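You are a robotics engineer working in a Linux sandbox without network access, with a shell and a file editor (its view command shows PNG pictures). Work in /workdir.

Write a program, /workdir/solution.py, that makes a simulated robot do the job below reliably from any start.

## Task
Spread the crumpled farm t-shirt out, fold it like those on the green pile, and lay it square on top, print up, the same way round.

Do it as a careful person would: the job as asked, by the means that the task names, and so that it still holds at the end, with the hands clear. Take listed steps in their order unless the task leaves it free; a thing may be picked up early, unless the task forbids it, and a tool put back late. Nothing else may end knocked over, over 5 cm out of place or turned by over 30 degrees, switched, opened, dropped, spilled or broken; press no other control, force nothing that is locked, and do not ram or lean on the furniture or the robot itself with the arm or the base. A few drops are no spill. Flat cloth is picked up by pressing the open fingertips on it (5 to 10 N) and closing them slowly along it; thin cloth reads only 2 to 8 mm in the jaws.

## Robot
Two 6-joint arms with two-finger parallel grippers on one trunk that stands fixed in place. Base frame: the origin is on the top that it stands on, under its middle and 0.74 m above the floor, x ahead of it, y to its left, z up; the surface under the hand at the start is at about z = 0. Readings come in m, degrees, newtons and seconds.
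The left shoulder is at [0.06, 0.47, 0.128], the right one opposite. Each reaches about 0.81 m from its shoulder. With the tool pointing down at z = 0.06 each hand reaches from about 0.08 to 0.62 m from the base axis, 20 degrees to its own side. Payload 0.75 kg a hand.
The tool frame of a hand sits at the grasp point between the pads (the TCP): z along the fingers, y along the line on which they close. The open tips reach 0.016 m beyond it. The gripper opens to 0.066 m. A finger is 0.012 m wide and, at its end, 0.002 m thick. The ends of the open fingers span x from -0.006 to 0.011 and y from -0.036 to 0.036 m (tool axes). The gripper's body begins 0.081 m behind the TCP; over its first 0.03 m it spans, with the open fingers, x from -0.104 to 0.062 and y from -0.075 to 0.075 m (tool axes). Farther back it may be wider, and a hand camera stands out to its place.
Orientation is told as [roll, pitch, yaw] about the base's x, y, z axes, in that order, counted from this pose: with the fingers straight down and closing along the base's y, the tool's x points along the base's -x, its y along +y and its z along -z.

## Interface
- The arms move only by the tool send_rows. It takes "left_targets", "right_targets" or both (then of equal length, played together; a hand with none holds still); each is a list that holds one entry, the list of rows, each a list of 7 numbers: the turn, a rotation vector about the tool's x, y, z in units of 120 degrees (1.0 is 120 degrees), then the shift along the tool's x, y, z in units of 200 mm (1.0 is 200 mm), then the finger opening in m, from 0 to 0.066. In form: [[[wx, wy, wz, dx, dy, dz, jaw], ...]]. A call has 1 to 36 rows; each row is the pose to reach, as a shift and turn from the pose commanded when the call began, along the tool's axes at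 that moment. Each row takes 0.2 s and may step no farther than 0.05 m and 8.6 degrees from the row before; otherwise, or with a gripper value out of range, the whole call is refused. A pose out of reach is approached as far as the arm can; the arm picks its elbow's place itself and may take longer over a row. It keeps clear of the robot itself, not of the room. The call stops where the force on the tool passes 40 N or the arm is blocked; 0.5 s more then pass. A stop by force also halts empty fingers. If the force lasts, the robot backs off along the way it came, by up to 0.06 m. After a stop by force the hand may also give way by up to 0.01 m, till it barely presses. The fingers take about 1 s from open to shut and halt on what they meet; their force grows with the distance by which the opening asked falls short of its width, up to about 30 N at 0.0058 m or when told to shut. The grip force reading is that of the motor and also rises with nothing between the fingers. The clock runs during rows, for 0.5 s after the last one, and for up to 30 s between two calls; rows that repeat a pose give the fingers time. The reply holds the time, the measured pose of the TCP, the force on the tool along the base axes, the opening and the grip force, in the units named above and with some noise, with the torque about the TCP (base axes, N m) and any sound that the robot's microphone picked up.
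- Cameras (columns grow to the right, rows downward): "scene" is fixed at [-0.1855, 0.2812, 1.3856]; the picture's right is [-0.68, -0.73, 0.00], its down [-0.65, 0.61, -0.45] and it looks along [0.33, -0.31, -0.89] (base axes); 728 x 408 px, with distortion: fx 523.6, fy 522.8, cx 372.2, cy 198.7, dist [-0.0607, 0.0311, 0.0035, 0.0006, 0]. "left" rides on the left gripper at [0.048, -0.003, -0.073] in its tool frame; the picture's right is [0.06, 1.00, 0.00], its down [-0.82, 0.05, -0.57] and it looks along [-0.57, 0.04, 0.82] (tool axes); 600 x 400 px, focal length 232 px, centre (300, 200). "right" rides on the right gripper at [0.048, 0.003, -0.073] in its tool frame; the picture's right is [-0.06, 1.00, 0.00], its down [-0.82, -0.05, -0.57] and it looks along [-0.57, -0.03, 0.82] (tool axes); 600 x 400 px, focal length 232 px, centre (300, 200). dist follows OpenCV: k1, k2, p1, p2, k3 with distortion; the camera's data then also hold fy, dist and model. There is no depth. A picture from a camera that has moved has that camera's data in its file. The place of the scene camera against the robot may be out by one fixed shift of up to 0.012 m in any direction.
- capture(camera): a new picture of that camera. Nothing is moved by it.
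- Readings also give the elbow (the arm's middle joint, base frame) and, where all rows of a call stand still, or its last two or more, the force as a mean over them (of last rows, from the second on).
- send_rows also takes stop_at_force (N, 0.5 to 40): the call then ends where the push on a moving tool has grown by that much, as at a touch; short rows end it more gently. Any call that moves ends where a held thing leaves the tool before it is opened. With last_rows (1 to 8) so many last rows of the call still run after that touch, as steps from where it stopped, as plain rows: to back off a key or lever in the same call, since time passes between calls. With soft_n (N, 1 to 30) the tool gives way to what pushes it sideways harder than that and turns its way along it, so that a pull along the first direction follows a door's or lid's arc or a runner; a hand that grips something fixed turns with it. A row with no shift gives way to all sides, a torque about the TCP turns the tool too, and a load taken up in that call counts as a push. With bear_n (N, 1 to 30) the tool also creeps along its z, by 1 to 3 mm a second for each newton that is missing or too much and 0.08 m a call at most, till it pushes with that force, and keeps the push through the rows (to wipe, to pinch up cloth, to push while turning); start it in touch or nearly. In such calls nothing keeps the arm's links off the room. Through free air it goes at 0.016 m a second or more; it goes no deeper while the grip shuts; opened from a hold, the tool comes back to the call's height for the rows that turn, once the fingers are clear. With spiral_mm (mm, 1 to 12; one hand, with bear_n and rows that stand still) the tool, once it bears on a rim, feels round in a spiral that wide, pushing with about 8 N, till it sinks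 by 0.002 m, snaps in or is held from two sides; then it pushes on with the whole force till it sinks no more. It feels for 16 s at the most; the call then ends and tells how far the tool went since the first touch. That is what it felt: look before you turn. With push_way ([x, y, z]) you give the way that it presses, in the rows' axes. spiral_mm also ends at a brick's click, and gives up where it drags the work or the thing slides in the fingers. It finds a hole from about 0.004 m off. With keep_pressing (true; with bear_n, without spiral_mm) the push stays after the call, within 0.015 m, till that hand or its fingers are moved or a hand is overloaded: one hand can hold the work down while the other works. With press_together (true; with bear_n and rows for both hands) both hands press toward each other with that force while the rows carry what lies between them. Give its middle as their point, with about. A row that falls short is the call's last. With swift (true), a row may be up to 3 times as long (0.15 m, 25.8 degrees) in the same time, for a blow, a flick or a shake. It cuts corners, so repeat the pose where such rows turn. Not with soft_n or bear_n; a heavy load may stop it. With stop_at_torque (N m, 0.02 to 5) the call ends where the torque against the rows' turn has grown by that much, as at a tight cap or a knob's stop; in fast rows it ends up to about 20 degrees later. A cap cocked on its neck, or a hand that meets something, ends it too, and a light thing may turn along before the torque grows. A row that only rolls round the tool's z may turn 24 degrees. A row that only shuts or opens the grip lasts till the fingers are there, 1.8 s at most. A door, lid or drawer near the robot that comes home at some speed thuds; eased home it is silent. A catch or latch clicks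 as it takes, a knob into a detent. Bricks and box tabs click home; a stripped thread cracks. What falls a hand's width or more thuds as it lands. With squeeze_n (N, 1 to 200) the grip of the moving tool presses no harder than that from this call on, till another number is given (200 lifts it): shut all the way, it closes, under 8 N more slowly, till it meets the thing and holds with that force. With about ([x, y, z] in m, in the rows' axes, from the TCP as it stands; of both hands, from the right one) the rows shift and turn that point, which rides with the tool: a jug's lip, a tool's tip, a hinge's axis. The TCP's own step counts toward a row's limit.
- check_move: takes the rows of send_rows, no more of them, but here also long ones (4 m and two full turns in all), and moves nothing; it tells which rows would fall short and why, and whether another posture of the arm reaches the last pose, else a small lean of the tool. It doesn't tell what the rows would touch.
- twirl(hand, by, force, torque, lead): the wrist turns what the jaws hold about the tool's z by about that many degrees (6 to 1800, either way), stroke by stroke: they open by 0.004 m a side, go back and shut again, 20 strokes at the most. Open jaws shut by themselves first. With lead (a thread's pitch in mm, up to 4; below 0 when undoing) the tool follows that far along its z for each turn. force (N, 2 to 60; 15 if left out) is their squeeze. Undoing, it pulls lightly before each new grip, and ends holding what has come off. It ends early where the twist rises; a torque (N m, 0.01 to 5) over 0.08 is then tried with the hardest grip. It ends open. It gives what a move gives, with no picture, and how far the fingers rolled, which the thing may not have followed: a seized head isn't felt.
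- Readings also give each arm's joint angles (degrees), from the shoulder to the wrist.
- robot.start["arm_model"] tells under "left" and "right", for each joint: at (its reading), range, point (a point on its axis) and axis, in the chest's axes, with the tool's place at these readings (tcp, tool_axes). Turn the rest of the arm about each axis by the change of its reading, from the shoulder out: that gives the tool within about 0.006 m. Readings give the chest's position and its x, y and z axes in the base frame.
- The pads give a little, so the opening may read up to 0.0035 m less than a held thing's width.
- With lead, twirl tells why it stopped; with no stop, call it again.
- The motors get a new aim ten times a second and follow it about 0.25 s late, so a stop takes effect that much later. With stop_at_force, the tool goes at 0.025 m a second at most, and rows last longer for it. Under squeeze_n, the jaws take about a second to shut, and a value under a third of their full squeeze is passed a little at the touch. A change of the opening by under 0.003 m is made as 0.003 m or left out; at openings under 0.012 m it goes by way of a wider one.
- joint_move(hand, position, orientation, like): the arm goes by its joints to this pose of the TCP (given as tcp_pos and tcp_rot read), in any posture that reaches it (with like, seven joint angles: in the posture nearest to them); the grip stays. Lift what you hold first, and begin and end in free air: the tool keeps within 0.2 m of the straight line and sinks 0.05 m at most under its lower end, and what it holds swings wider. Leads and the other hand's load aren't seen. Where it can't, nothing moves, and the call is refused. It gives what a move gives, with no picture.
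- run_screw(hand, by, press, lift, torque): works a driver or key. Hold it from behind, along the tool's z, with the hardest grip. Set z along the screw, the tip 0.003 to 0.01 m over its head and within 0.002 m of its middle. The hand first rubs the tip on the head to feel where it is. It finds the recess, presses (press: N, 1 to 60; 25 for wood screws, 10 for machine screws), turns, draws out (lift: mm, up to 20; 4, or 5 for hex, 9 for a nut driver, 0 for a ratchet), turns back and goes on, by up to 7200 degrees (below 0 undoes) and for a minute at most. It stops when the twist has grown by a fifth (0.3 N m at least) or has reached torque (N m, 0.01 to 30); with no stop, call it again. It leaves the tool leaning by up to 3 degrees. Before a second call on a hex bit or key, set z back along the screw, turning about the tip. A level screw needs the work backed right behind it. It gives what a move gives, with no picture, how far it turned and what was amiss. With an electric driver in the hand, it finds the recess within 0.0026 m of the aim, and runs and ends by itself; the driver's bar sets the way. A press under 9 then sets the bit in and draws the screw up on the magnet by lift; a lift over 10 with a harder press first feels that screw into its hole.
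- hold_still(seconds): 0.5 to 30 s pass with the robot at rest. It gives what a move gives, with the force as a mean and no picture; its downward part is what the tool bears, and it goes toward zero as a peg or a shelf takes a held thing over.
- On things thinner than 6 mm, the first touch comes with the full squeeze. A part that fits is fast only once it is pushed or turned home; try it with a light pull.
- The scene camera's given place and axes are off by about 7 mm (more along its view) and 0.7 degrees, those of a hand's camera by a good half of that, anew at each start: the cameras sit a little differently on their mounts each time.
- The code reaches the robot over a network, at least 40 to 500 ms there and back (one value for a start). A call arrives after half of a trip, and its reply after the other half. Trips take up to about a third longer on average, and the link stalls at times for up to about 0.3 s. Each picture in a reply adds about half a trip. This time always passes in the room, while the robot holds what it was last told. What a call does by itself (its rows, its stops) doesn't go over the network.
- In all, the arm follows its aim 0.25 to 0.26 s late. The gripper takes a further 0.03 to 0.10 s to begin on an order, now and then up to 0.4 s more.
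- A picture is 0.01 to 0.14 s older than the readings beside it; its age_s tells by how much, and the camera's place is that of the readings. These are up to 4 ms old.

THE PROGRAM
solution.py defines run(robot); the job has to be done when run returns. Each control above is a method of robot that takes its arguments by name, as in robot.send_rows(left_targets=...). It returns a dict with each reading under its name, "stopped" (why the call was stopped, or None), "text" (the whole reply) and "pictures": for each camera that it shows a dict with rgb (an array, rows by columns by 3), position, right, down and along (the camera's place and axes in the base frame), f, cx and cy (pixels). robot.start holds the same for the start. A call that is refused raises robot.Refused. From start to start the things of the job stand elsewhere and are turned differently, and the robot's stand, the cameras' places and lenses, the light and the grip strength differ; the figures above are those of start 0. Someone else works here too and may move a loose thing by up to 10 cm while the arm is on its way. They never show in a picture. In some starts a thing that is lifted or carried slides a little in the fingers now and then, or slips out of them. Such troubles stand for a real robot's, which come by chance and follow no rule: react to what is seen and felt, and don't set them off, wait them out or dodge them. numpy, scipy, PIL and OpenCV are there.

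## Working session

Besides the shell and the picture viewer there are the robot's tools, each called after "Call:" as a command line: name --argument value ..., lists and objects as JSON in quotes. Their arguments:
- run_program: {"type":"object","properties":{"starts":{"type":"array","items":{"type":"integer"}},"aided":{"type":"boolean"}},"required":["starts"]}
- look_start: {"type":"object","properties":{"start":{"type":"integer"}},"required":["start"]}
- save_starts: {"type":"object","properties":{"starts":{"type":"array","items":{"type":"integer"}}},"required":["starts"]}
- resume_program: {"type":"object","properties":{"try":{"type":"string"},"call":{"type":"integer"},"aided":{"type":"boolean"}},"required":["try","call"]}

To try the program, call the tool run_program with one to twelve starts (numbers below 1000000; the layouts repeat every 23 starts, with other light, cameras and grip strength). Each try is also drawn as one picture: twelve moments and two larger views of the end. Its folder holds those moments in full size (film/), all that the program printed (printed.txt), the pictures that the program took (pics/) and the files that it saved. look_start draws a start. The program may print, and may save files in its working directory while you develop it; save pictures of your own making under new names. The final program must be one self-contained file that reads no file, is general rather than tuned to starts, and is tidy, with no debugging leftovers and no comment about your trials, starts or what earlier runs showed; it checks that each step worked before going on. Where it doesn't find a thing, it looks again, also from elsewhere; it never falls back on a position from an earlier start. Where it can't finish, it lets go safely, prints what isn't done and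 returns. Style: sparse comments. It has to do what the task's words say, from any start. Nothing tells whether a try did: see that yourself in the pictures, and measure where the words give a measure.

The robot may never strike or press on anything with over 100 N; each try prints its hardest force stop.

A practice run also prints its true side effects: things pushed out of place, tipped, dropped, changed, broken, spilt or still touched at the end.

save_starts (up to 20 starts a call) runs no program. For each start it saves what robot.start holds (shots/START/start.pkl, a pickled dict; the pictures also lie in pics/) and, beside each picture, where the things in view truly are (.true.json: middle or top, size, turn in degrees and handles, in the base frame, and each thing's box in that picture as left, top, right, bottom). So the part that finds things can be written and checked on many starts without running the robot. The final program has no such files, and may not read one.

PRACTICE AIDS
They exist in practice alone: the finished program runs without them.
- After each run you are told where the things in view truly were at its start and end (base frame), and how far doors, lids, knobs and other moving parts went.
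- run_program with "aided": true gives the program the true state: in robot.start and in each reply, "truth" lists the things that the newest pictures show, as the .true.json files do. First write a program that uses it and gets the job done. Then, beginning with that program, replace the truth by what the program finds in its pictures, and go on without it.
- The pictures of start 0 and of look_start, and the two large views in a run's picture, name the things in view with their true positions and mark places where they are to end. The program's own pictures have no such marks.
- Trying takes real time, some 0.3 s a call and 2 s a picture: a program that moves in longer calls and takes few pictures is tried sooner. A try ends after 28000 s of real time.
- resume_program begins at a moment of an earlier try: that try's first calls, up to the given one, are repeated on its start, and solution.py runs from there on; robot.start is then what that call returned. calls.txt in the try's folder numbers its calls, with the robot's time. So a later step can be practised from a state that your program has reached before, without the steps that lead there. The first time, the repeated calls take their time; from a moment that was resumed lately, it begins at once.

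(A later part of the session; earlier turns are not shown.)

View /workdir/v/m0.jpg

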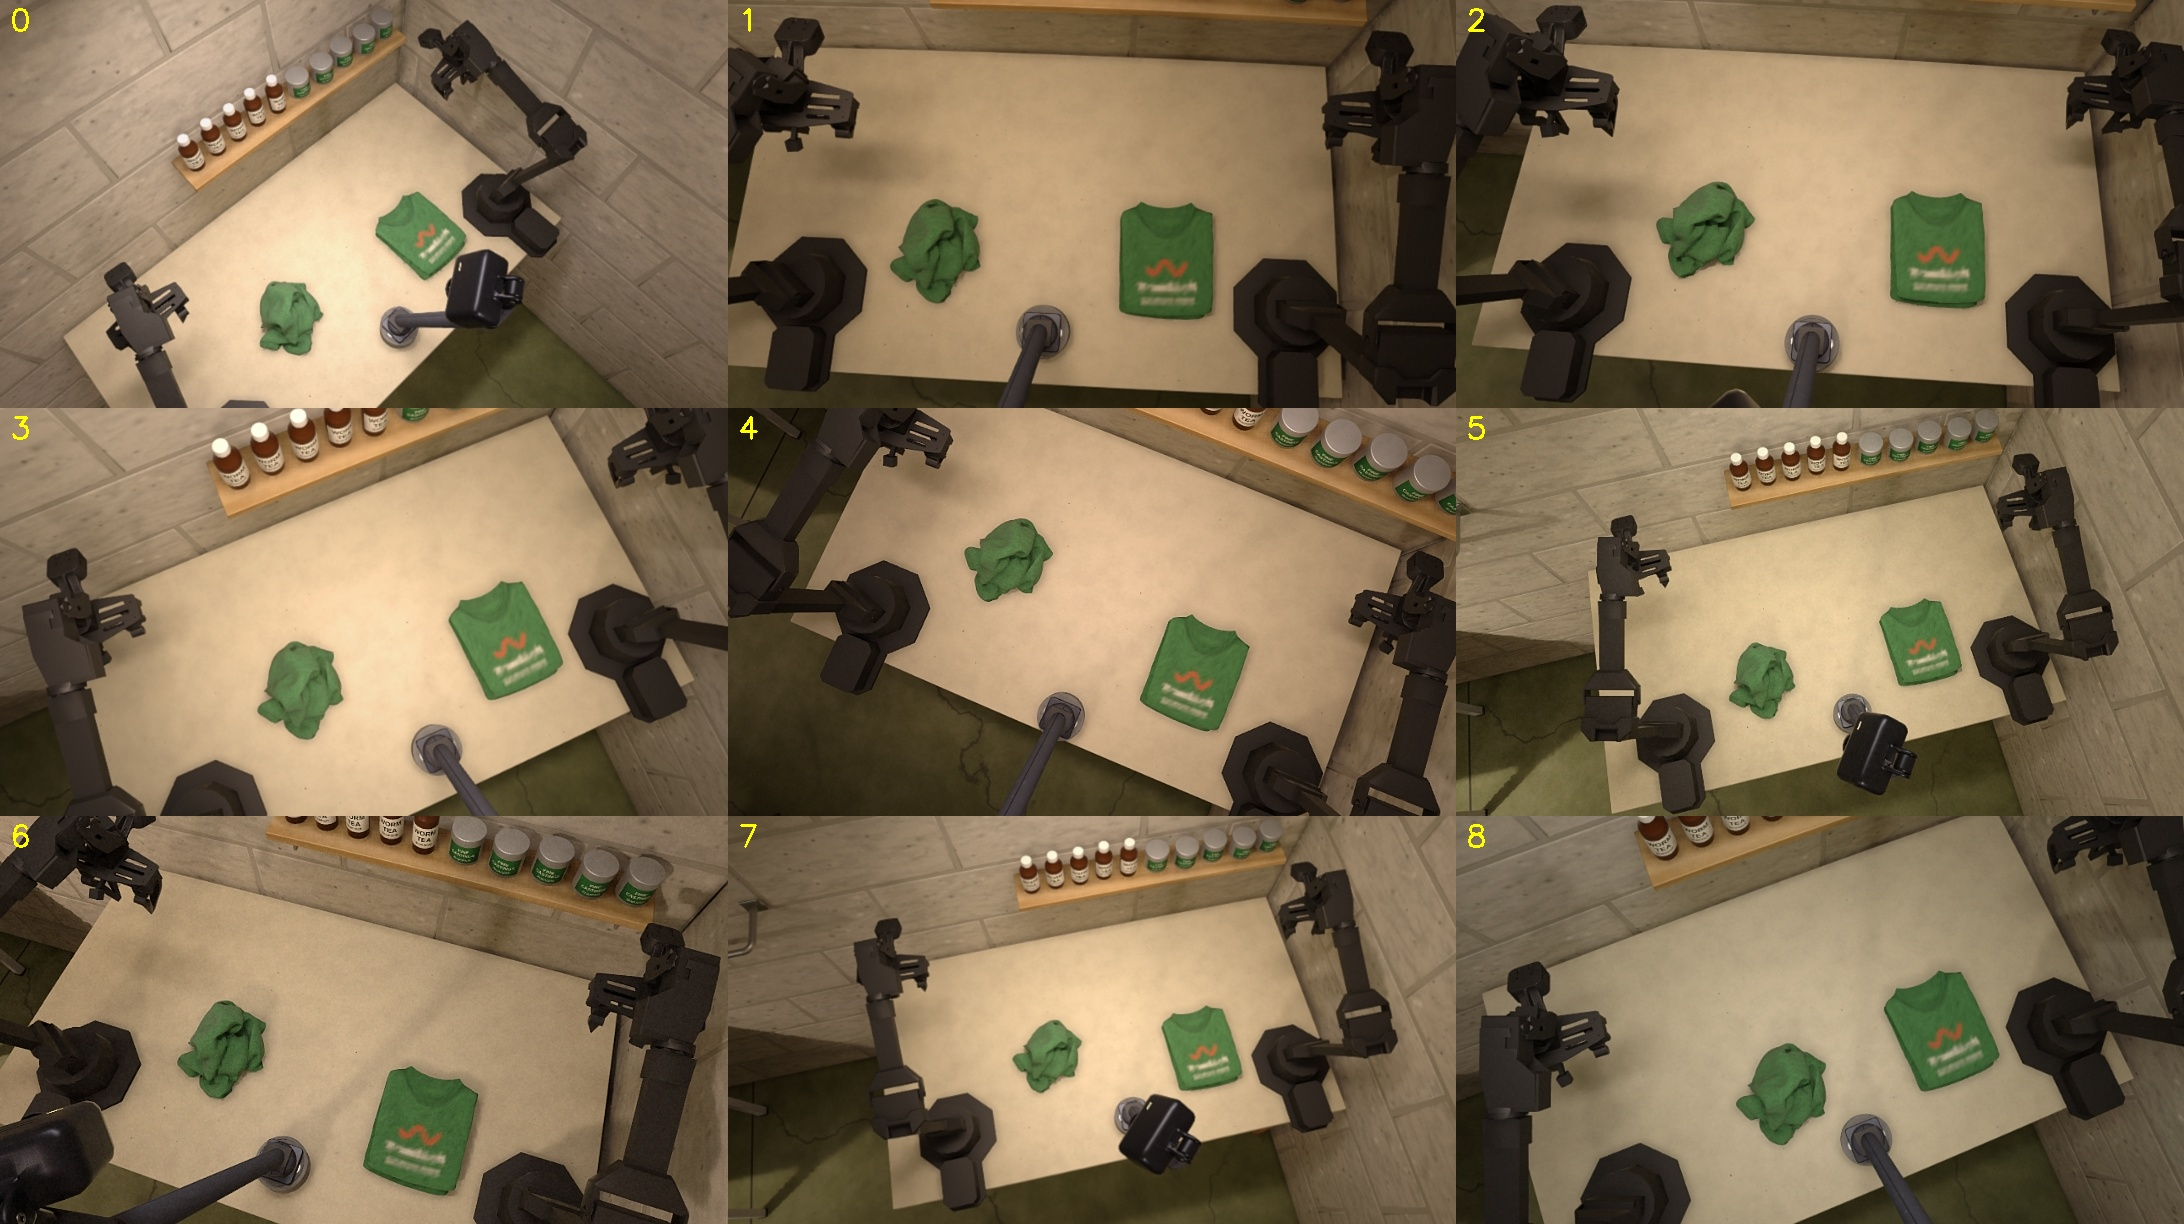

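View /workdir/v/m1.jpg

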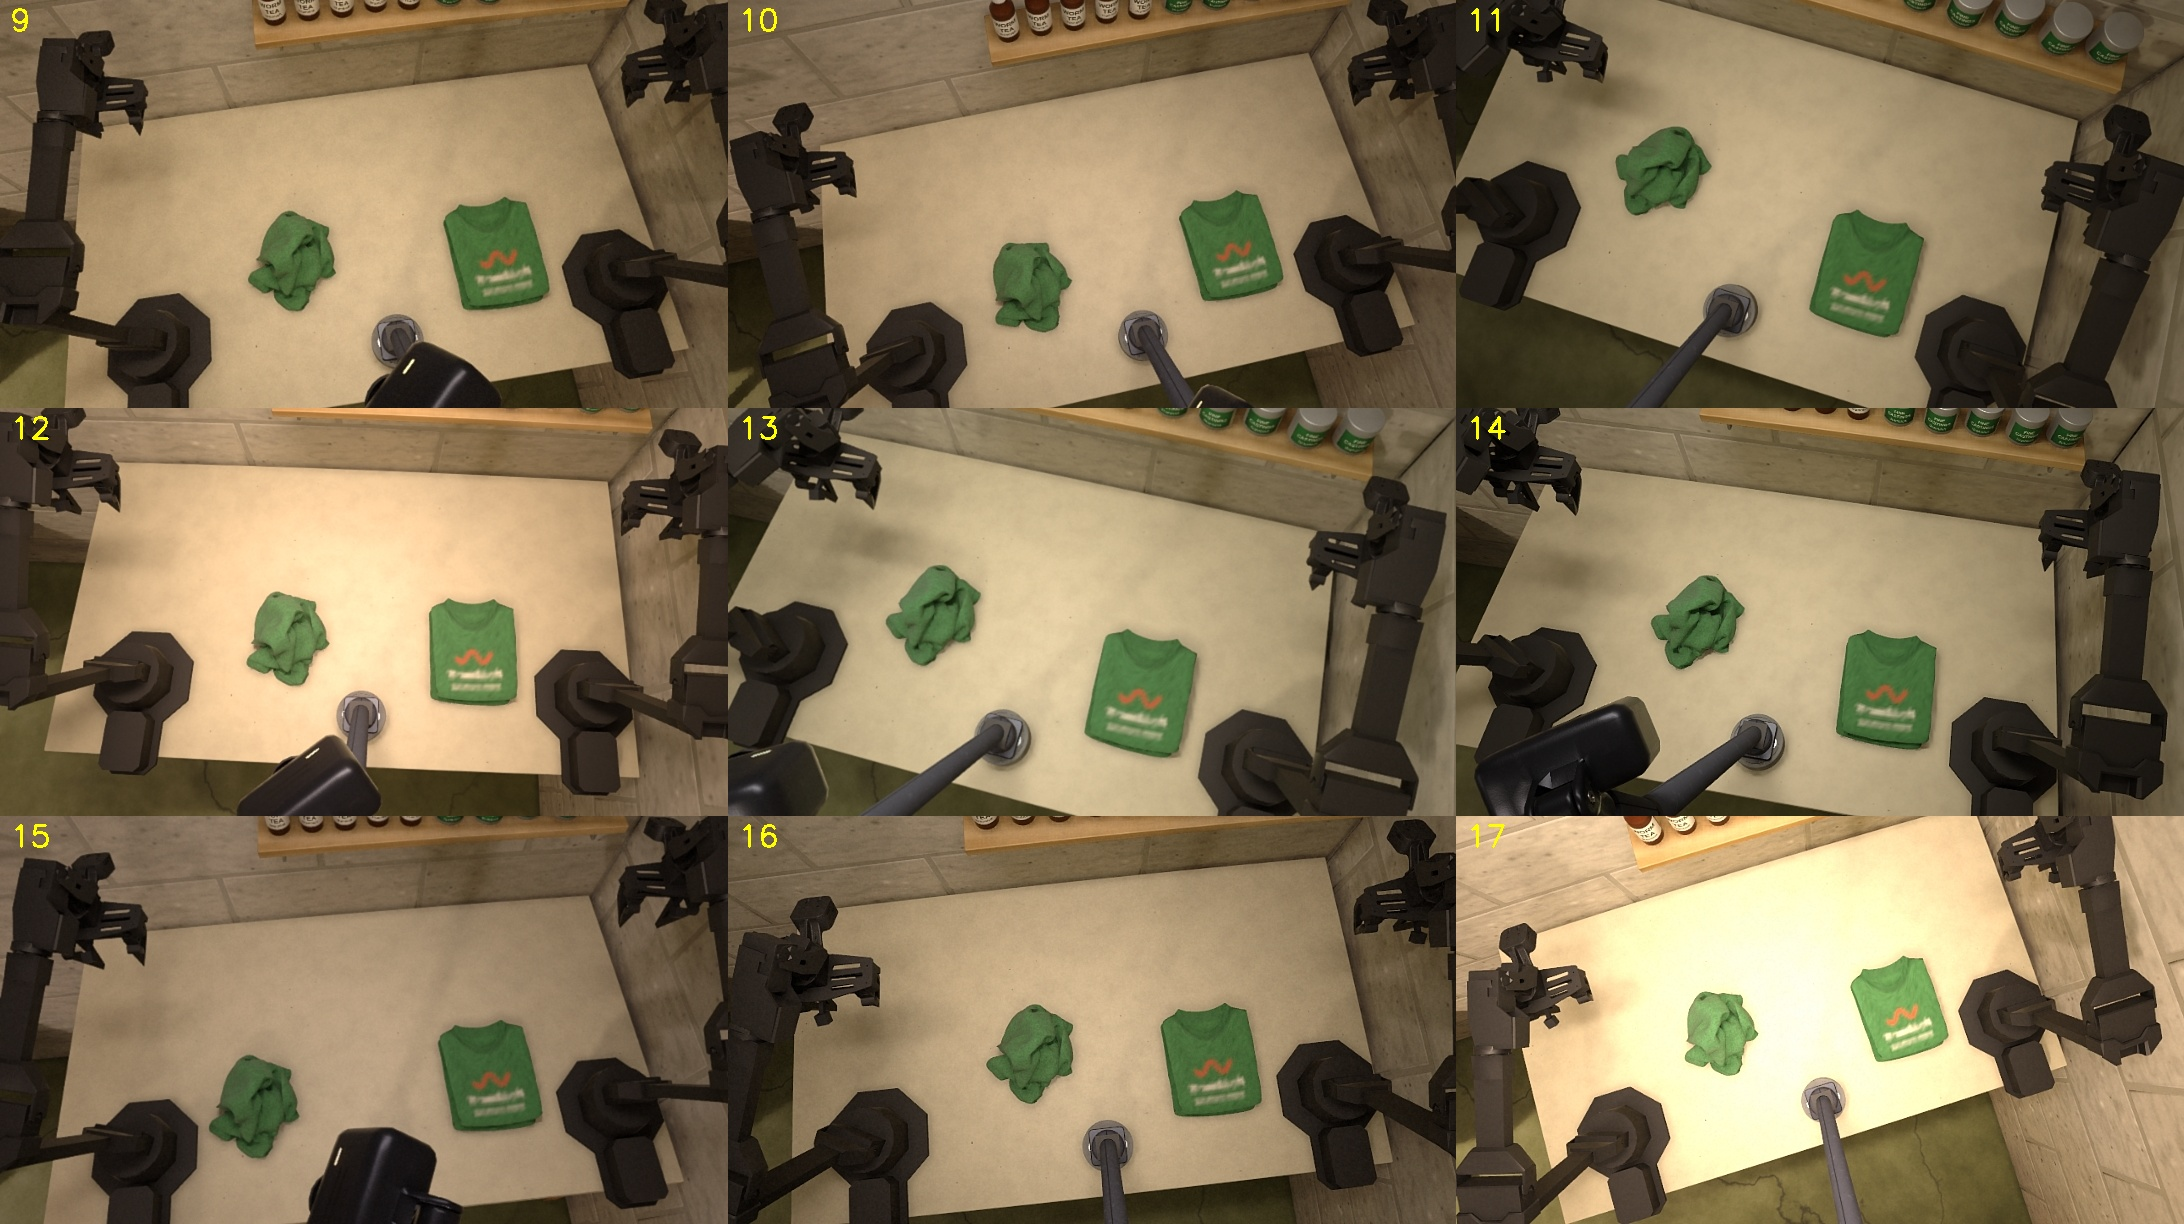

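```bash
cd /workdir; cat > util.py <<'EOF'
import pickle, json, numpy as np, cv2
def project(p, P):
    P=np.asarray(P,float); d=P-np.asarray(p['position'])
    z=d@np.asarray(p['along']); x=d@np.asarray(p['right'])/z; y=d@np.asarray(p['down'])/z
    if 'dist' in p:
        k1,k2,p1,p2,k3=p['dist']; r=x*x+y*y; g=1+k1*r+k2*r*r+k3*r**3
        x,y=x*g+2*p1*x*y+p2*(r+2*x*x), y*g+p1*(r+2*y*y)+2*p2*x*y
    return np.stack([p['f']*x+p['cx'],p.get('fy',p['f'])*y+p['cy']],-1)
def top(p,z=0,x0=-0.15,x1=0.7,y0=-0.7,y1=0.7,res=0.001,grid=True):
    xs=np.arange(x1,x0,-res); ys=np.arange(y1,y0,-res)
    X,Y=np.meshgrid(xs,ys,indexing='ij')
    uv=project(p,np.stack([X,Y,np.full_like(X,z)],-1)).astype(np.float32)
    im=cv2.remap(p['rgb'][:,:,::-1].copy(),uv[...,0],uv[...,1],cv2.INTER_CUBIC)
    if grid:
        for x in np.arange(np.ceil(x0*10)/10,x1,0.1):
            r=int((x1-x)/res); im[min(r,len(im)-1),::4]=(255,0,0); cv2.putText(im,f'{x:.1f}',(0,r),0,0.45,(0,255,255),1)
        for y in np.arange(np.ceil(y0*10)/10,y1,0.1):
            c=int((y1-y)/res); im[::4,min(c,im.shape[1]-1)]=(255,0,0); cv2.putText(im,f'{y:.1f}',(c,12),0,0.45,(0,255,255),1)
    return im
EOF
python3 -c "
from util import *
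ims=[top(pickle.load(open(f'shots/{i}/start.pkl','rb'))['pictures']['scene'],res=0.0014) for i in (1,2,7,4)]
cv2.imwrite('v/a.jpg',np.vstack([np.hstack(ims[:2]),np.hstack(ims[2:])]))
ims=[]
for i in (1,2,3,4,8,15):
    s=pickle.load(open(f'shots/{i}/start.pkl','rb')); ims.append(s['pictures']['left']['rgb'][:,:,::-1])
cv2.imwrite('v/b.jpg',np.vstack([np.hstack(ims[:3]),np.hstack(ims[3:])]))
print(open('shots/2/pics/000_scene.true.json').read())
"

```

```text
{"time_s": 0.0, "things": [{"name": "green farm t-shirt", "centre": [0.21, 0.228, 0.036], "corners": [[0.236, 0.136, 0.006], [0.299, 0.227, 0.023], [0.214, 0.336, 0.009], [0.109, 0.27, 0.008]], "top_z": 0.117, "own_corners": [[0.186, 0.21, 0.002], [0.216, 0.257, 0.002], [0.215, 0.317, 0.001], [0.245, 0.179, 0.001]], "lies_open": 0.17, "neck": [0.209, 0.272, 0.056], "box": [200, 182, 299, 278]}, {"name": "castings tin", "centre": [0.594, -0.388, 0.37], "size": [0.058, 0.058, 0.06], "yaw": -83.0, "tilt": 0, "foot_top_z": [0.34, 0.4], "box": [603, -13, 621, -10]}, {"name": "folded green t-shirt", "centre": [0.203, -0.233, 0.031], "size": [0.189, 0.229, 0.021], "yaw": -89.0, "tilt": 0, "foot_top_z": [0.021, 0.042], "box": [437, 191, 529, 303]}, {"name": "folded green t-shirt", "centre": [0.201, -0.23, 0.01], "size": [0.189, 0.229, 0.021], "yaw": -91.0, "tilt": 0, "foot_top_z": [-0.002, 0.022], "box": [434, 204, 521, 309]}, {"name": "worm tea bottle", "centre": [0.598, 0.14, 0.395], "size": [0.042, 0.042, 0.11], "yaw": -90.0, "tilt": 0, "foot_top_z": [0.34, 0.45]}]}
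```

View /workdir/v/a.jpg

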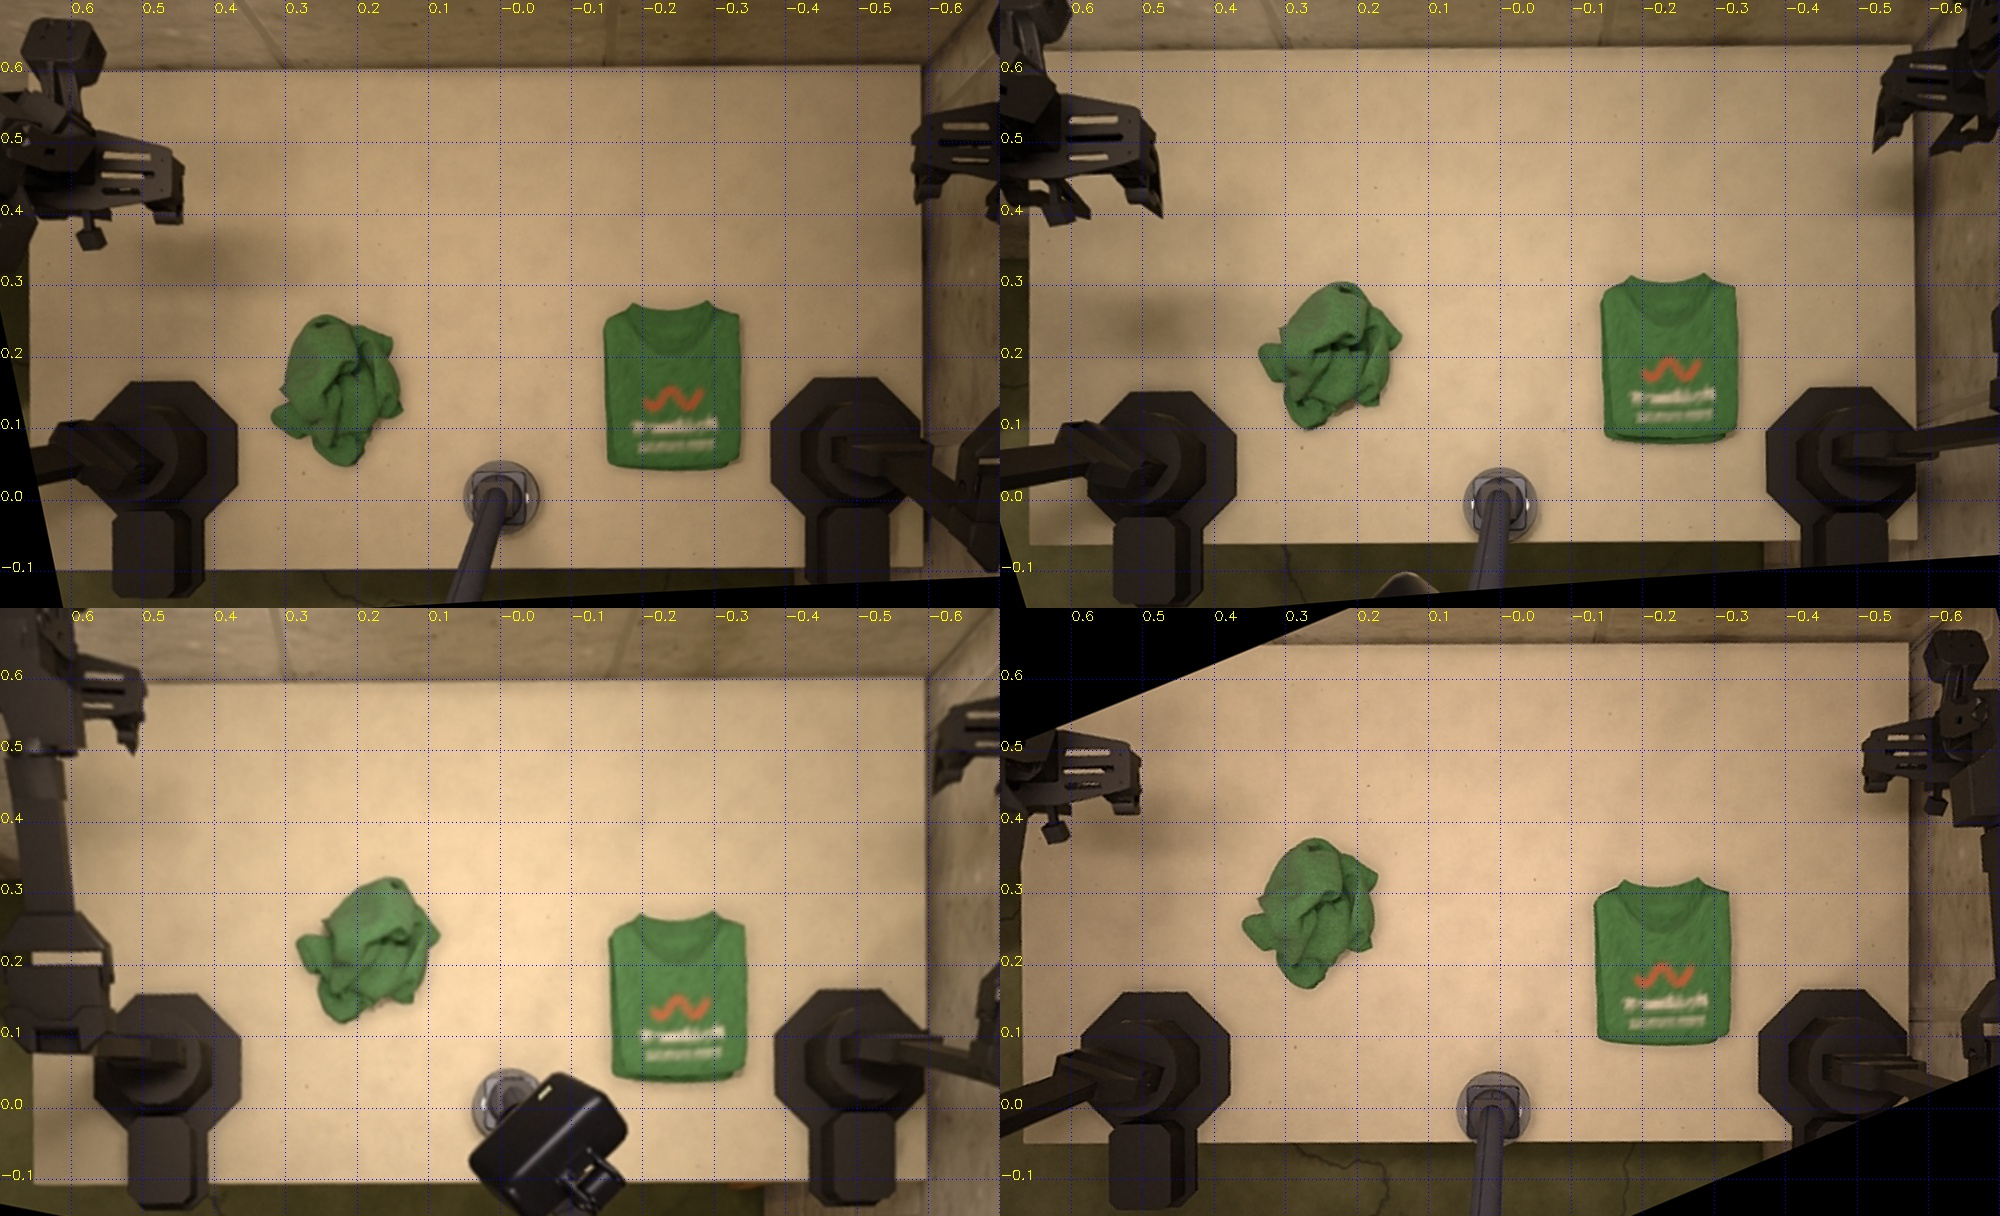

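Call:
look_start --start 1

```text
clock: 0.0
left_tcp_pos: [0.2822, 0.3097, 0.3283]
left_tcp_rot: [0.6, 0.8, -0.1]
left_force: [-0.2, 0.1, 0.5]
left_wrist_torque: [0.02, -0.03, -0.01]
left_grip_width: 0.0659
left_grasp_force: 0.0
left_joint angles: [35.8, -12.6, 0.0, 84.3, 0.0, 109.3, 35.7]
left_elbow: [0.054, 0.474, 0.434]
right_tcp_pos: [0.3006, -0.4702, 0.3242]
right_tcp_rot: [0.0, 0.9, 0.3]
right_force: [-0.8, 0.4, 0.0]
right_wrist_torque: [0.01, -0.01, 0.04]
right_grip_width: 0.0659
right_grasp_force: 0.0
right_joint angles: [0.0, -19.0, 0.0, 91.0, 0.0, 109.0, -0.3]
right_elbow: [0.0188, -0.4701, 0.4309]
chest position: [0.0, -0.0002, 0.1281]
chest axes: [[1.0, 0.0, 0.0], [0.0, 1.0, 0.0], [0.0, 0.0, 1.0]]
pictures: runs/003_start1/pics/000_scene.png, runs/003_start1/pics/000_right.png, runs/003_start1/pics/000_left.png
```

```bash
cd /workdir; which gcc g++ cc clang tcc rustc; python3 --version; python3 -c "
import pkgutil; print(sorted(m.name for m in pkgutil.iter_modules() if not m.name.startswith('_')))" | tr -d "'" | head -c 3000; lscpu | head -20
mkdir -p dev
cat > dev/lib0.py <<'EOF'
import time
import numpy as np
import cv2
from scipy.spatial.transform import Rotation as Rot

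R0 = np.diag([-1.0, 1.0, -1.0])
OPEN = 0.066
HANDS = ("left", "right")
SHOULDER = {"left": np.array([0.06, 0.47, 0.128]), "right": np.array([0.06, -0.47, 0.128])}


def rpy(r, p, y):
    return Rot.from_euler("xyz", [r, p, y], degrees=True).as_matrix() @ R0


def to_rpy(R):
    return Rot.from_matrix(R @ R0).as_euler("xyz", degrees=True)


def tool(yaw=0.0, lean=0.0, toward=0.0):
    """yaw about z, then fingers leaning by `lean` degrees toward the heading `toward`."""
    a = np.radians(toward)
    axis = np.array([np.sin(a), -np.cos(a), 0.0])
    return Rot.from_rotvec(axis * np.radians(lean)).as_matrix() @ rpy(0, 0, yaw)


class Arms:
    def __init__(self, robot):
        self.robot = robot
        self.last = robot.start
        self.jaw = {h: (OPEN if robot.start[h + "_grip_width"] > 0.03 else 0.0) for h in HANDS}
        self.cmd = {h: self.read(h) for h in HANDS}

    def read(self, h):
        return np.array(self.last[h + "_tcp_pos"], float), rpy(*self.last[h + "_tcp_rot"])

    def show(self, tag=""):
        r = self.last
        s = f"{tag} t={r['clock']:.1f} stop={r['stopped']}"
        for h in HANDS:
            s += f"\n    {h[0]}: p={r[h+'_tcp_pos']} cmd={np.round(self.cmd[h][0],4).tolist()} r={r[h+'_tcp_rot']} F={r[h+'_force']} w={r[h+'_grip_width']} g={r[h+'_grasp_force']} q={r[h+'_joint angles']}"
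        print(s)

    def play(self, paths, **kw):
        n = max(len(p) for p in paths.values())
        for i in range(0, n, 36):
            args = {}
            for h, path in paths.items():
                path = (path + [path[-1]] * n)[i:min(i + 36, n)]
                p0, Rs = self.cmd[h]
                args[h + "_targets"] = [[[*(Rot.from_matrix(Rs.T @ R).as_rotvec() / np.radians(120)).tolist(),
                                          *(Rs.T @ (p - p0) / 0.2).tolist(), float(j)] for p, R, j in path]]
                self.cmd[h] = path[-1][:2]
                self.jaw[h] = path[-1][2]
            self.last = self.robot.send_rows(**args, **kw)
            if self.last["stopped"]:
                for h in paths:
                    self.cmd[h] = self.read(h)
                break
        return self.last

    def go(self, *legs, step=0.04, turn=8.0, **kw):
        """Each leg: {hand: (position, rotation, jaw)}; None keeps a value."""
        hands = [h for h in HANDS if any(h in leg for leg in legs)]
        now = {h: (*self.cmd[h], self.jaw[h]) for h in hands}
        paths = {h: [] for h in hands}
        for leg in legs:
            goal, n = {}, leg.get("rows", 1)
            for h in hands:
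                g = tuple(leg.get(h, ())) + (None,) * 3
                goal[h] = tuple(now[h][k] if g[k] is None else np.asarray(g[k], float) for k in range(3))
                rv = Rot.from_matrix(now[h][1].T @ goal[h][1]).as_rotvec()
                n = max(n, int(np.ceil(np.linalg.norm(goal[h][0] - now[h][0]) / leg.get("step", step))),
                        int(np.ceil(np.degrees(np.linalg.norm(rv)) / turn)))
            for h in hands:
                (p0, Ra, j0), (p1, Rb, j1) = now[h], goal[h]
                rv = Rot.from_matrix(Ra.T @ Rb).as_rotvec()
                for t in np.arange(1, n + 1) / n:
                    paths[h].append((p0 + t * (p1 - p0), Ra @ Rot.from_rotvec(rv * t).as_matrix(), j0 + t * (j1 - j0)))
            now = goal
        return self.play(paths, **kw)


def shirt(r):
    for t in r.get("truth", []):
        if t["name"] == "green farm t-shirt":
            return t
EOF
cat dev/lib0.py > solution.py; cat >> solution.py <<'EOF'

def run(robot):
    A = Arms(robot)
    t = shirt(robot.start); print(t)
    c = np.array(t["own_corners"][2])
    t0=time.time()
    A.go({"left": ([c[0], c[1], 0.15], tool(0))}); A.show("above"); print(time.time()-t0, A.last["text"], list(A.last["pictures"]))
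    robot.capture(camera="left")
    A.go({"left": ([c[0], c[1], 0.03], tool(0))}); A.show("near")
    robot.capture(camera="left")
    A.go({"left": (), "rows": 8}, bear_n=6); A.show("bear"); print(A.last["text"])
    robot.capture(camera="left")
    A.go({"left": (None, None, 0.0), "rows": 10}, {"left": (), "rows": 3}, bear_n=6); A.show("shut"); print(A.last["text"])
    robot.capture(camera="left")
    A.cmd["left"] = A.read("left")
    A.go({"left": ([c[0], c[1], 0.2], tool(0))}); A.show("up")
    robot.capture(camera="left")
    r=robot.capture(camera="scene"); print(shirt(r))
    A.go({"left": ([0.3, 0.1, 0.6], tool(-60, 85, -60))}); A.show("high")
    robot.capture(camera="left")
    r=robot.capture(camera="scene"); print(shirt(r))
    A.go({"right": ([0.3, -0.35, 0.35], tool(90, 45, 90))}); A.show("look")
    robot.capture(camera="right")
    print(time.time()-t0)
EOF
```

```text
Python 3.13.15
[OpenGL, PIL, abc, absl, antigravity, argparse, array, ast, asyncio, base64, bdb, binascii, bisect, bz2, cProfile, calendar, cmath, cmd, code, codecs, codeop, collections, colorsys, compileall, concurrent, configparser, contextlib, contextvars, copy, copyreg, csv, ctypes, curses, cv2, dataclasses, datetime, dbm, decimal, difflib, dis, doctest, email, encodings, ensurepip, enum, etils, fcntl, filecmp, fileinput, fnmatch, fractions, fsspec, ftplib, functools, genericpath, getopt, getpass, gettext, glfw, glob, graphlib, grp, gzip, hashlib, heapq, hmac, html, http, idlelib, imaplib, importlib, importlib_resources, inspect, io, ipaddress, json, keyword, linecache, locale, logging, lzma, mailbox, math, mimetypes, mmap, modulefinder, mujoco, multiprocessing, netrc, ntpath, nturl2path, numbers, numpy, opcode, operator, optparse, os, pathlib, pdb, pickle, pickletools, pkgutil, platform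, plistlib, poplib, posixpath, pprint, profile, pstats, pty, py_compile, pyclbr, pydoc, pydoc_data, pyexpat, queue, quopri, random, re, readline, reprlib, resource, rlcompleter, robot_link, runpy, sched, scipy, secrets, select, selectors, shelve, shlex, shutil, signal, site, smtplib, socket, socketserver, sqlite3, sre_compile, sre_constants, sre_parse, ssl, stat, statistics, string, stringprep, struct, subprocess, symtable, sysconfig, syslog, tabnanny, tarfile, tempfile, termios, test, textwrap, this, threading, timeit, tkinter, token, tokenize, tomllib, trace, traceback, tracemalloc, tty, turtle, turtledemo, types, typing, typing_extensions, unicodedata, unittest, urllib, util, uuid, venv, warnings, wave, weakref, webbrowser, wsgiref, xml, xmlrpc, xxlimited, xxlimited_35, xxsubtype, zipapp, zipfile, zipimport, zipp, zlib, zoneinfo]
which: no gcc in (/usr/local/sbin:/usr/local/bin:/usr/sbin:/usr/bin:/sbin:/bin)
which: no g++ in (/usr/local/sbin:/usr/local/bin:/usr/sbin:/usr/bin:/sbin:/bin)
which: no cc in (/usr/local/sbin:/usr/local/bin:/usr/sbin:/usr/bin:/sbin:/bin)
which: no clang in (/usr/local/sbin:/usr/local/bin:/usr/sbin:/usr/bin:/sbin:/bin)
which: no tcc in (/usr/local/sbin:/usr/local/bin:/usr/sbin:/usr/bin:/sbin:/bin)
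which: no rustc in (/usr/local/sbin:/usr/local/bin:/usr/sbin:/usr/bin:/sbin:/bin)
bash: lscpu: command not found
```

Call:
run_program --starts '[0]' --aided true

```text
start 0: the program ran to its end; ended at 30 s after 16 calls; force stops 0; side effects: farm tee is still touched; picture: runs/004_start0/film.png
truly, at the start (base frame, m): green farm t-shirt middle [0.224, 0.186, 0.036], its own corners (two of the hem, then the upper outer ends) [[0.203, 0.164, 0.002], [0.225, 0.214, 0.002], [0.215, 0.273, 0.001], [0.266, 0.142, 0.001]], the middle of its top edge [0.216, 0.228, 0.056], 17% lying open; castings tin middle [0.552, -0.46, 0.37], turned -82.0 degrees; castings tin middle [0.544, -0.388, 0.37], turned -83.0 degrees; castings tin middle [0.551, -0.316, 0.37], turned -94.0 degrees; castings tin middle [0.545, -0.244, 0.37], turned -99.0 degrees; worm tea bottle middle [0.548, 0.14, 0.395], turned -90.0 degrees; castings tin middle [0.551, -0.172, 0.37], turned -91.0 degrees; folded green t-shirt middle [0.153, -0.233, 0.031], turned -89.0 degrees; folded green t-shirt middle [0.151, -0.23, 0.01], turned -91.0 degrees; worm tea bottle middle [0.549, 0.08, 0.395], turned -99.0 degrees
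truly, at the end (base frame, m): green farm t-shirt middle [0.311, 0.07, 0.353], its own corners (two of the hem, then the upper outer ends) [[0.359, 0.103, 0.131], [0.366, 0.056, 0.287], [0.32, 0.076, 0.584], [0.284, 0.093, 0.172]], the middle of its top edge [0.231, 0.052, 0.413], 9% lying open; castings tin middle [0.544, -0.388, 0.37], turned -83.0 degrees; castings tin middle [0.551, -0.316, 0.37], turned -94.0 degrees; castings tin middle [0.545, -0.244, 0.37], turned -99.0 degrees; castings tin middle [0.552, -0.46, 0.37], turned -82.0 degrees; castings tin middle [0.551, -0.172, 0.37], turned -91.0 degrees; worm tea bottle middle [0.549, 0.08, 0.395], turned -99.0 degrees; worm tea bottle middle [0.548, 0.14, 0.395], turned -90.0 degrees; worm tea bottle middle [0.547, 0.02, 0.395], turned -95.0 degrees; worm tea bottle middle [0.55, -0.04, 0.395], turned -84.0 degrees; worm tea bottle middle [0.546, -0.1, 0.395], turned -82.0 degrees; folded green t-shirt middle [0.153, -0.233, 0.031], turned -89.0 degrees; folded green t-shirt middle [0.151, -0.23, 0.01], turned -91.0 degrees
t_tcp_rot: [-0.8, -0.9, 0.0]
left_force: [-0.1, -1.2, 9.5]
left_mean force: [0.37, -1.37, 7.39]
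left_wrist_torque: [0.01, 0.08, 0.03]
left_grip_width: 0.0069
left_grasp_force: 9.3
left_joint angles: [51.3, -4.3, 0.0, 138.5, -0.3, 44.7, 51.5]
left_elbow: [0.0831, 0.441, 0.4321]
right_tcp_pos: [0.3001, -0.4703, 0.3242]
right_tcp_rot: [0.0, 1.1, -0.4]
right_force: [0.0, -1.0, -0.8]
right_mean force: [-0.47, 0.0, -0.39]
right_wrist_torque: [0.02, -0.02, 0.01]
right_grip_width: 0.066
right_grasp_force: 0.0
right_joint angles: [-0.1, -19.0, 0.0, 91.0, 0.0, 109.2, 0.3]
right_elbow: [0.0191, -0.47, 0.431]
left joints allow a turn about the tool's z of: [220.0, -120.0]
chest position: [0.0, 0.0002, 0.1281]
chest axes: [[1.0, 0.0, 0.0001], [0.0, 1.0, 0.0001], [-0.0001, -0.0001, 1.0]]
up t=22.2 stop=None
    l: p=[0.2135, 0.2758, 0.1903] cmd=[0.215, 0.273, 0.2] r=[2.0, 1.1, 0.2] F=[0.4, 0.4, -2.0] w=0.0067 g=8.7 q=[51.9, -19.1, 0.0, 117.0, -0.3, 84.4, 52.0]
    r: p=[0.3001, -0.4703, 0.3242] cmd=[0.3002, -0.4703, 0.324] r=[0.0, 1.1, -0.4] F=[-1.3, -0.9, -0.3] w=0.066 g=0.0 q=[-0.1, -19.0, 0.0, 91.0, 0.0, 109.2, 0.3]
{'name': 'green farm t-shirt', 'centre': [0.218, 0.206, 0.059], 'corners': [[0.167, 0.115, 0.005], [0.305, 0.168, 0.037], [0.216, 0.297, 0.145], [0.117, 0.237, 0.003]], 'top_z': 0.194, 'own_corners': [[0.202, 0.164, 0.002], [0.21, 0.249, 0.002], [0.216, 0.283, 0.17], [0.266, 0.142, 0.002]], 'lies_open': 0.19, 'neck': [0.225, 0.259, 0.13]}
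high t=25.8 stop=None
    l: p=[0.3014, 0.092, 0.5825] cmd=[0.3, 0.1, 0.6] r=[-1.3, -82.3, -58.4] F=[-2.8, 2.6, -5.8] w=0.0065 g=7.7 q=[55.6, -9.7, 0.0, 63.9, 6.0, 43.8, -4.8]
    r: p=[0.3001, -0.4703, 0.3242] cmd=[0.3002, -0.4703, 0.324] r=[0.0, 1.1, -0.4] F=[-0.2, -1.2, -0.3] w=0.066 g=0.0 q=[-0.1, -19.0, 0.0, 91.0, 0.0, 109.2, 0.3]
{'name': 'green farm t-shirt', 'centre': [0.312, 0.06, 0.355], 'corners': [[0.351, -0.009, 0.377], [0.385, 0.027, 0.297], [0.334, 0.12, 0.139], [0.245, 0.048, 0.179]], 'top_z': 0.597, 'own_corners': [[0.338, 0.107, 0.13], [0.38, 0.035, 0.293], [0.319, 0.076, 0.583], [0.287, 0.029, 0.178]], 'lies_open': 0.09, 'neck': [0.334, 0.013, 0.425]}
look t=29.4 stop=None
    l: p=[0.3018, 0.0913, 0.5849] cmd=[0.3, 0.1, 0.6] r=[-1.8, -82.6, -58.0] F=[-1.2, 1.5, -4.7] w=0.0065 g=7.6 q=[55.6, -9.5, 0.0, 63.3, 6.2, 43.8, -4.8]
    r: p=[0.3003, -0.3528, 0.3517] cmd=[0.3, -0.35, 0.35] r=[-0.7, -44.3, 89.4] F=[-0.5, -1.1, 2.1] w=0.066 g=0.1 q=[-5.4, -21.6, 0.0, 98.9, 45.3, 101.7, -84.5]
183.25948858261108
```

```bash
cd /workdir/runs/004_start0; ls . pics film; cat calls.txt; grep -v '^right_\|^chest' printed.txt | cut -c1-260 | head -90
```

```text
.:
calls.txt
film
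film.png
pics
printed.txt
solution.py

film:
00_0s.png
01_0s.png
02_6s.png
03_6s.png
04_20s.png
05_20s.png
06_23s.png
07_23s.png
08_26s.png
09_26s.png
10_30s.png
11_30s.png

pics:
000_left.json
000_left.png
000_right.json
000_right.png
000_scene.json
000_scene.png
002_left.json
002_left.png
004_left.json
004_left.png
007_left.json
007_left.png
010_left.json
010_left.png
012_left.json
012_left.png
013_scene.json
013_scene.png
015_left.json
015_left.png
016_scene.json
016_scene.png
018_right.json
018_right.png
1 1.8 s send_rows
2 1.9 s capture
3 3.2 s send_rows
4 3.4 s capture
5 5.6 s send_rows
6 5.7 s capture
7 20.4 s send_rows
8 20.5 s capture
9 22.2 s send_rows
10 22.3 s capture
11 22.5 s capture
12 25.8 s send_rows
13 25.9 s capture
14 26.1 s capture
15 29.4 s send_rows
16 29.5 s capture
{'name': 'green farm t-shirt', 'centre': [0.224, 0.186, 0.036], 'corners': [[0.264, 0.098, 0.006], [0.312, 0.197, 0.023], [0.211, 0.292, 0.009], [0.117, 0.211, 0.008]], 'top_z': 0.117, 'own_corners': [[0.203, 0.164, 0.002], [0.225, 0.214, 0.002], [0.215, 0.273
above t=1.8 stop=None
    l: p=[0.218, 0.2748, 0.1506] cmd=[0.215, 0.273, 0.15] r=[0.0, -0.5, 0.0] F=[0.8, -0.8, 1.1] w=0.066 g=0.0 q=[51.3, -18.5, 0.0, 124.2, -0.3, 74.0, 51.4]
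    r: p=[0.2999, -0.4703, 0.324] cmd=[0.3002, -0.4703, 0.324] r=[0.0, 1.1, -0.4] F=[-0.2, 0.3, -0.4] w=0.066 g=0.0 q=[-0.1, -19.0, 0.0, 91.0, 0.0, 109.1, 0.3]
1.1850175857543945 clock: 1.8
left_tcp_pos: [0.218, 0.2748, 0.1506]
left_tcp_rot: [0.0, -0.5, 0.0]
left_force: [0.8, -0.8, 1.1]
left_wrist_torque: [0.02, 0.01, -0.08]
left_grip_width: 0.066
left_grasp_force: 0.0
left_joint angles: [51.3, -18.5, 0.0, 124.2, -0.3, 74.0, 51.4]
left_elbow: [0.0361, 0.5001, 0.4311]
left joints allow a turn about the tool's z of: [220.0, -120.0]
near t=3.2 stop=None
    l: p=[0.2189, 0.273, 0.0347] cmd=[0.215, 0.273, 0.03] r=[-0.1, -0.5, 0.1] F=[1.2, 0.0, 1.8] w=0.066 g=0.0 q=[51.4, -6.2, 0.0, 137.6, -0.4, 48.2, 51.6]
    r: p=[0.3, -0.4703, 0.324] cmd=[0.3002, -0.4703, 0.324] r=[0.0, 1.1, -0.4] F=[0.7, 0.1, 0.1] w=0.066 g=0.0 q=[-0.1, -19.0, 0.0, 91.0, 0.0, 109.1, 0.3]
bear t=5.6 stop=None
    l: p=[0.2201, 0.2717, 0.0265] cmd=[0.215, 0.273, 0.03] r=[-0.3, -0.7, 0.1] F=[-0.1, -0.6, 6.3] w=0.0658 g=0.1 q=[51.4, -4.8, 0.0, 138.1, -0.4, 46.0, 51.6]
    r: p=[0.3, -0.4703, 0.3241] cmd=[0.3002, -0.4703, 0.324] r=[0.0, 1.1, -0.4] F=[-0.9, 0.7, -0.7] w=0.066 g=0.1 q=[-0.1, -19.0, 0.0, 91.0, 0.0, 109.1, 0.3]
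clock: 5.6
left_tcp_pos: [0.2201, 0.2717, 0.0265]
left_tcp_rot: [-0.3, -0.7, 0.1]
left_force: [-0.1, -0.6, 6.3]
left_mean force: [-0.23, -0.5, 4.15]
left_wrist_torque: [-0.12, 0.09, 0.02]
left_grip_width: 0.0658
left_grasp_force: 0.1
left_joint angles: [51.4, -4.8, 0.0, 138.1, -0.4, 46.0, 51.6]
left_elbow: [0.0812, 0.4429, 0.432]
left joints allow a turn about the tool's z of: [220.0, -120.0]
shut t=20.4 stop=None
    l: p=[0.2207, 0.271, 0.0232] cmd=[0.215, 0.273, 0.03] r=[-0.8, -0.9, 0.0] F=[-0.1, -1.2, 9.5] w=0.0069 g=9.3 q=[51.3, -4.3, 0.0, 138.5, -0.3, 44.7, 51.5]
    r: p=[0.3001, -0.4703, 0.3242] cmd=[0.3002, -0.4703, 0.324] r=[0.0, 1.1, -0.4] F=[0.0, -1.0, -0.8] w=0.066 g=0.0 q=[-0.1, -19.0, 0.0, 91.0, 0.0, 109.2, 0.3]
clock: 20.4
left_tcp_pos: [0.2207, 0.271, 0.0232]
left_tcp_rot: [-0.8, -0.9, 0.0]
left_force: [-0.1, -1.2, 9.5]
left_mean force: [0.37, -1.37, 7.39]
left_wrist_torque: [0.01, 0.08, 0.03]
left_grip_width: 0.0069
left_grasp_force: 9.3
left_joint angles: [51.3, -4.3, 0.0, 138.5, -0.3, 44.7, 51.5]
left_elbow: [0.0831, 0.441, 0.4321]
left joints allow a turn about the tool's z of: [220.0, -120.0]
up t=22.2 stop=None
    l: p=[0.2135, 0.2758, 0.1903] cmd=[0.215, 0.273, 0.2] r=[2.0, 1.1, 0.2] F=[0.4, 0.4, -2.0] w=0.0067 g=8.7 q=[51.9, -19.1, 0.0, 117.0, -0.3, 84.4, 52.0]
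    r: p=[0.3001, -0.4703, 0.3242] cmd=[0.3002, -0.4703, 0.324] r=[0.0, 1.1, -0.4] F=[-1.3, -0.9, -0.3] w=0.066 g=0.0 q=[-0.1, -19.0, 0.0, 91.0, 0.0, 109.2, 0.3]
{'name': 'green farm t-shirt', 'centre': [0.218, 0.206, 0.059], 'corners': [[0.167, 0.115, 0.005], [0.305, 0.168, 0.037], [0.216, 0.297, 0.145], [0.117, 0.237, 0.003]], 'top_z': 0.194, 'own_corners': [[0.202, 0.164, 0.002], [0.21, 0.249, 0.002], [0.216, 0.283,
high t=25.8 stop=None
    l: p=[0.3014, 0.092, 0.5825] cmd=[0.3, 0.1, 0.6] r=[-1.3, -82.3, -58.4] F=[-2.8, 2.6, -5.8] w=0.0065 g=7.7 q=[55.6, -9.7, 0.0, 63.9, 6.0, 43.8, -4.8]
    r: p=[0.3001, -0.4703, 0.3242] cmd=[0.3002, -0.4703, 0.324] r=[0.0, 1.1, -0.4] F=[-0.2, -1.2, -0.3] w=0.066 g=0.0 q=[-0.1, -19.0, 0.0, 91.0, 0.0, 109.2, 0.3]
{'name': 'green farm t-shirt', 'centre': [0.312, 0.06, 0.355], 'corners': [[0.351, -0.009, 0.377], [0.385, 0.027, 0.297], [0.334, 0.12, 0.139], [0.245, 0.048, 0.179]], 'top_z': 0.597, 'own_corners': [[0.338, 0.107, 0.13], [0.38, 0.035, 0.293], [0.319, 0.076, 0
look t=29.4 stop=None
    l: p=[0.3018, 0.0913, 0.5849] cmd=[0.3, 0.1, 0.6] r=[-1.8, -82.6, -58.0] F=[-1.2, 1.5, -4.7] w=0.0065 g=7.6 q=[55.6, -9.5, 0.0, 63.3, 6.2, 43.8, -4.8]
    r: p=[0.3003, -0.3528, 0.3517] cmd=[0.3, -0.35, 0.35] r=[-0.7, -44.3, 89.4] F=[-0.5, -1.1, 2.1] w=0.066 g=0.1 q=[-5.4, -21.6, 0.0, 98.9, 45.3, 101.7, -84.5]
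183.25948858261108
```

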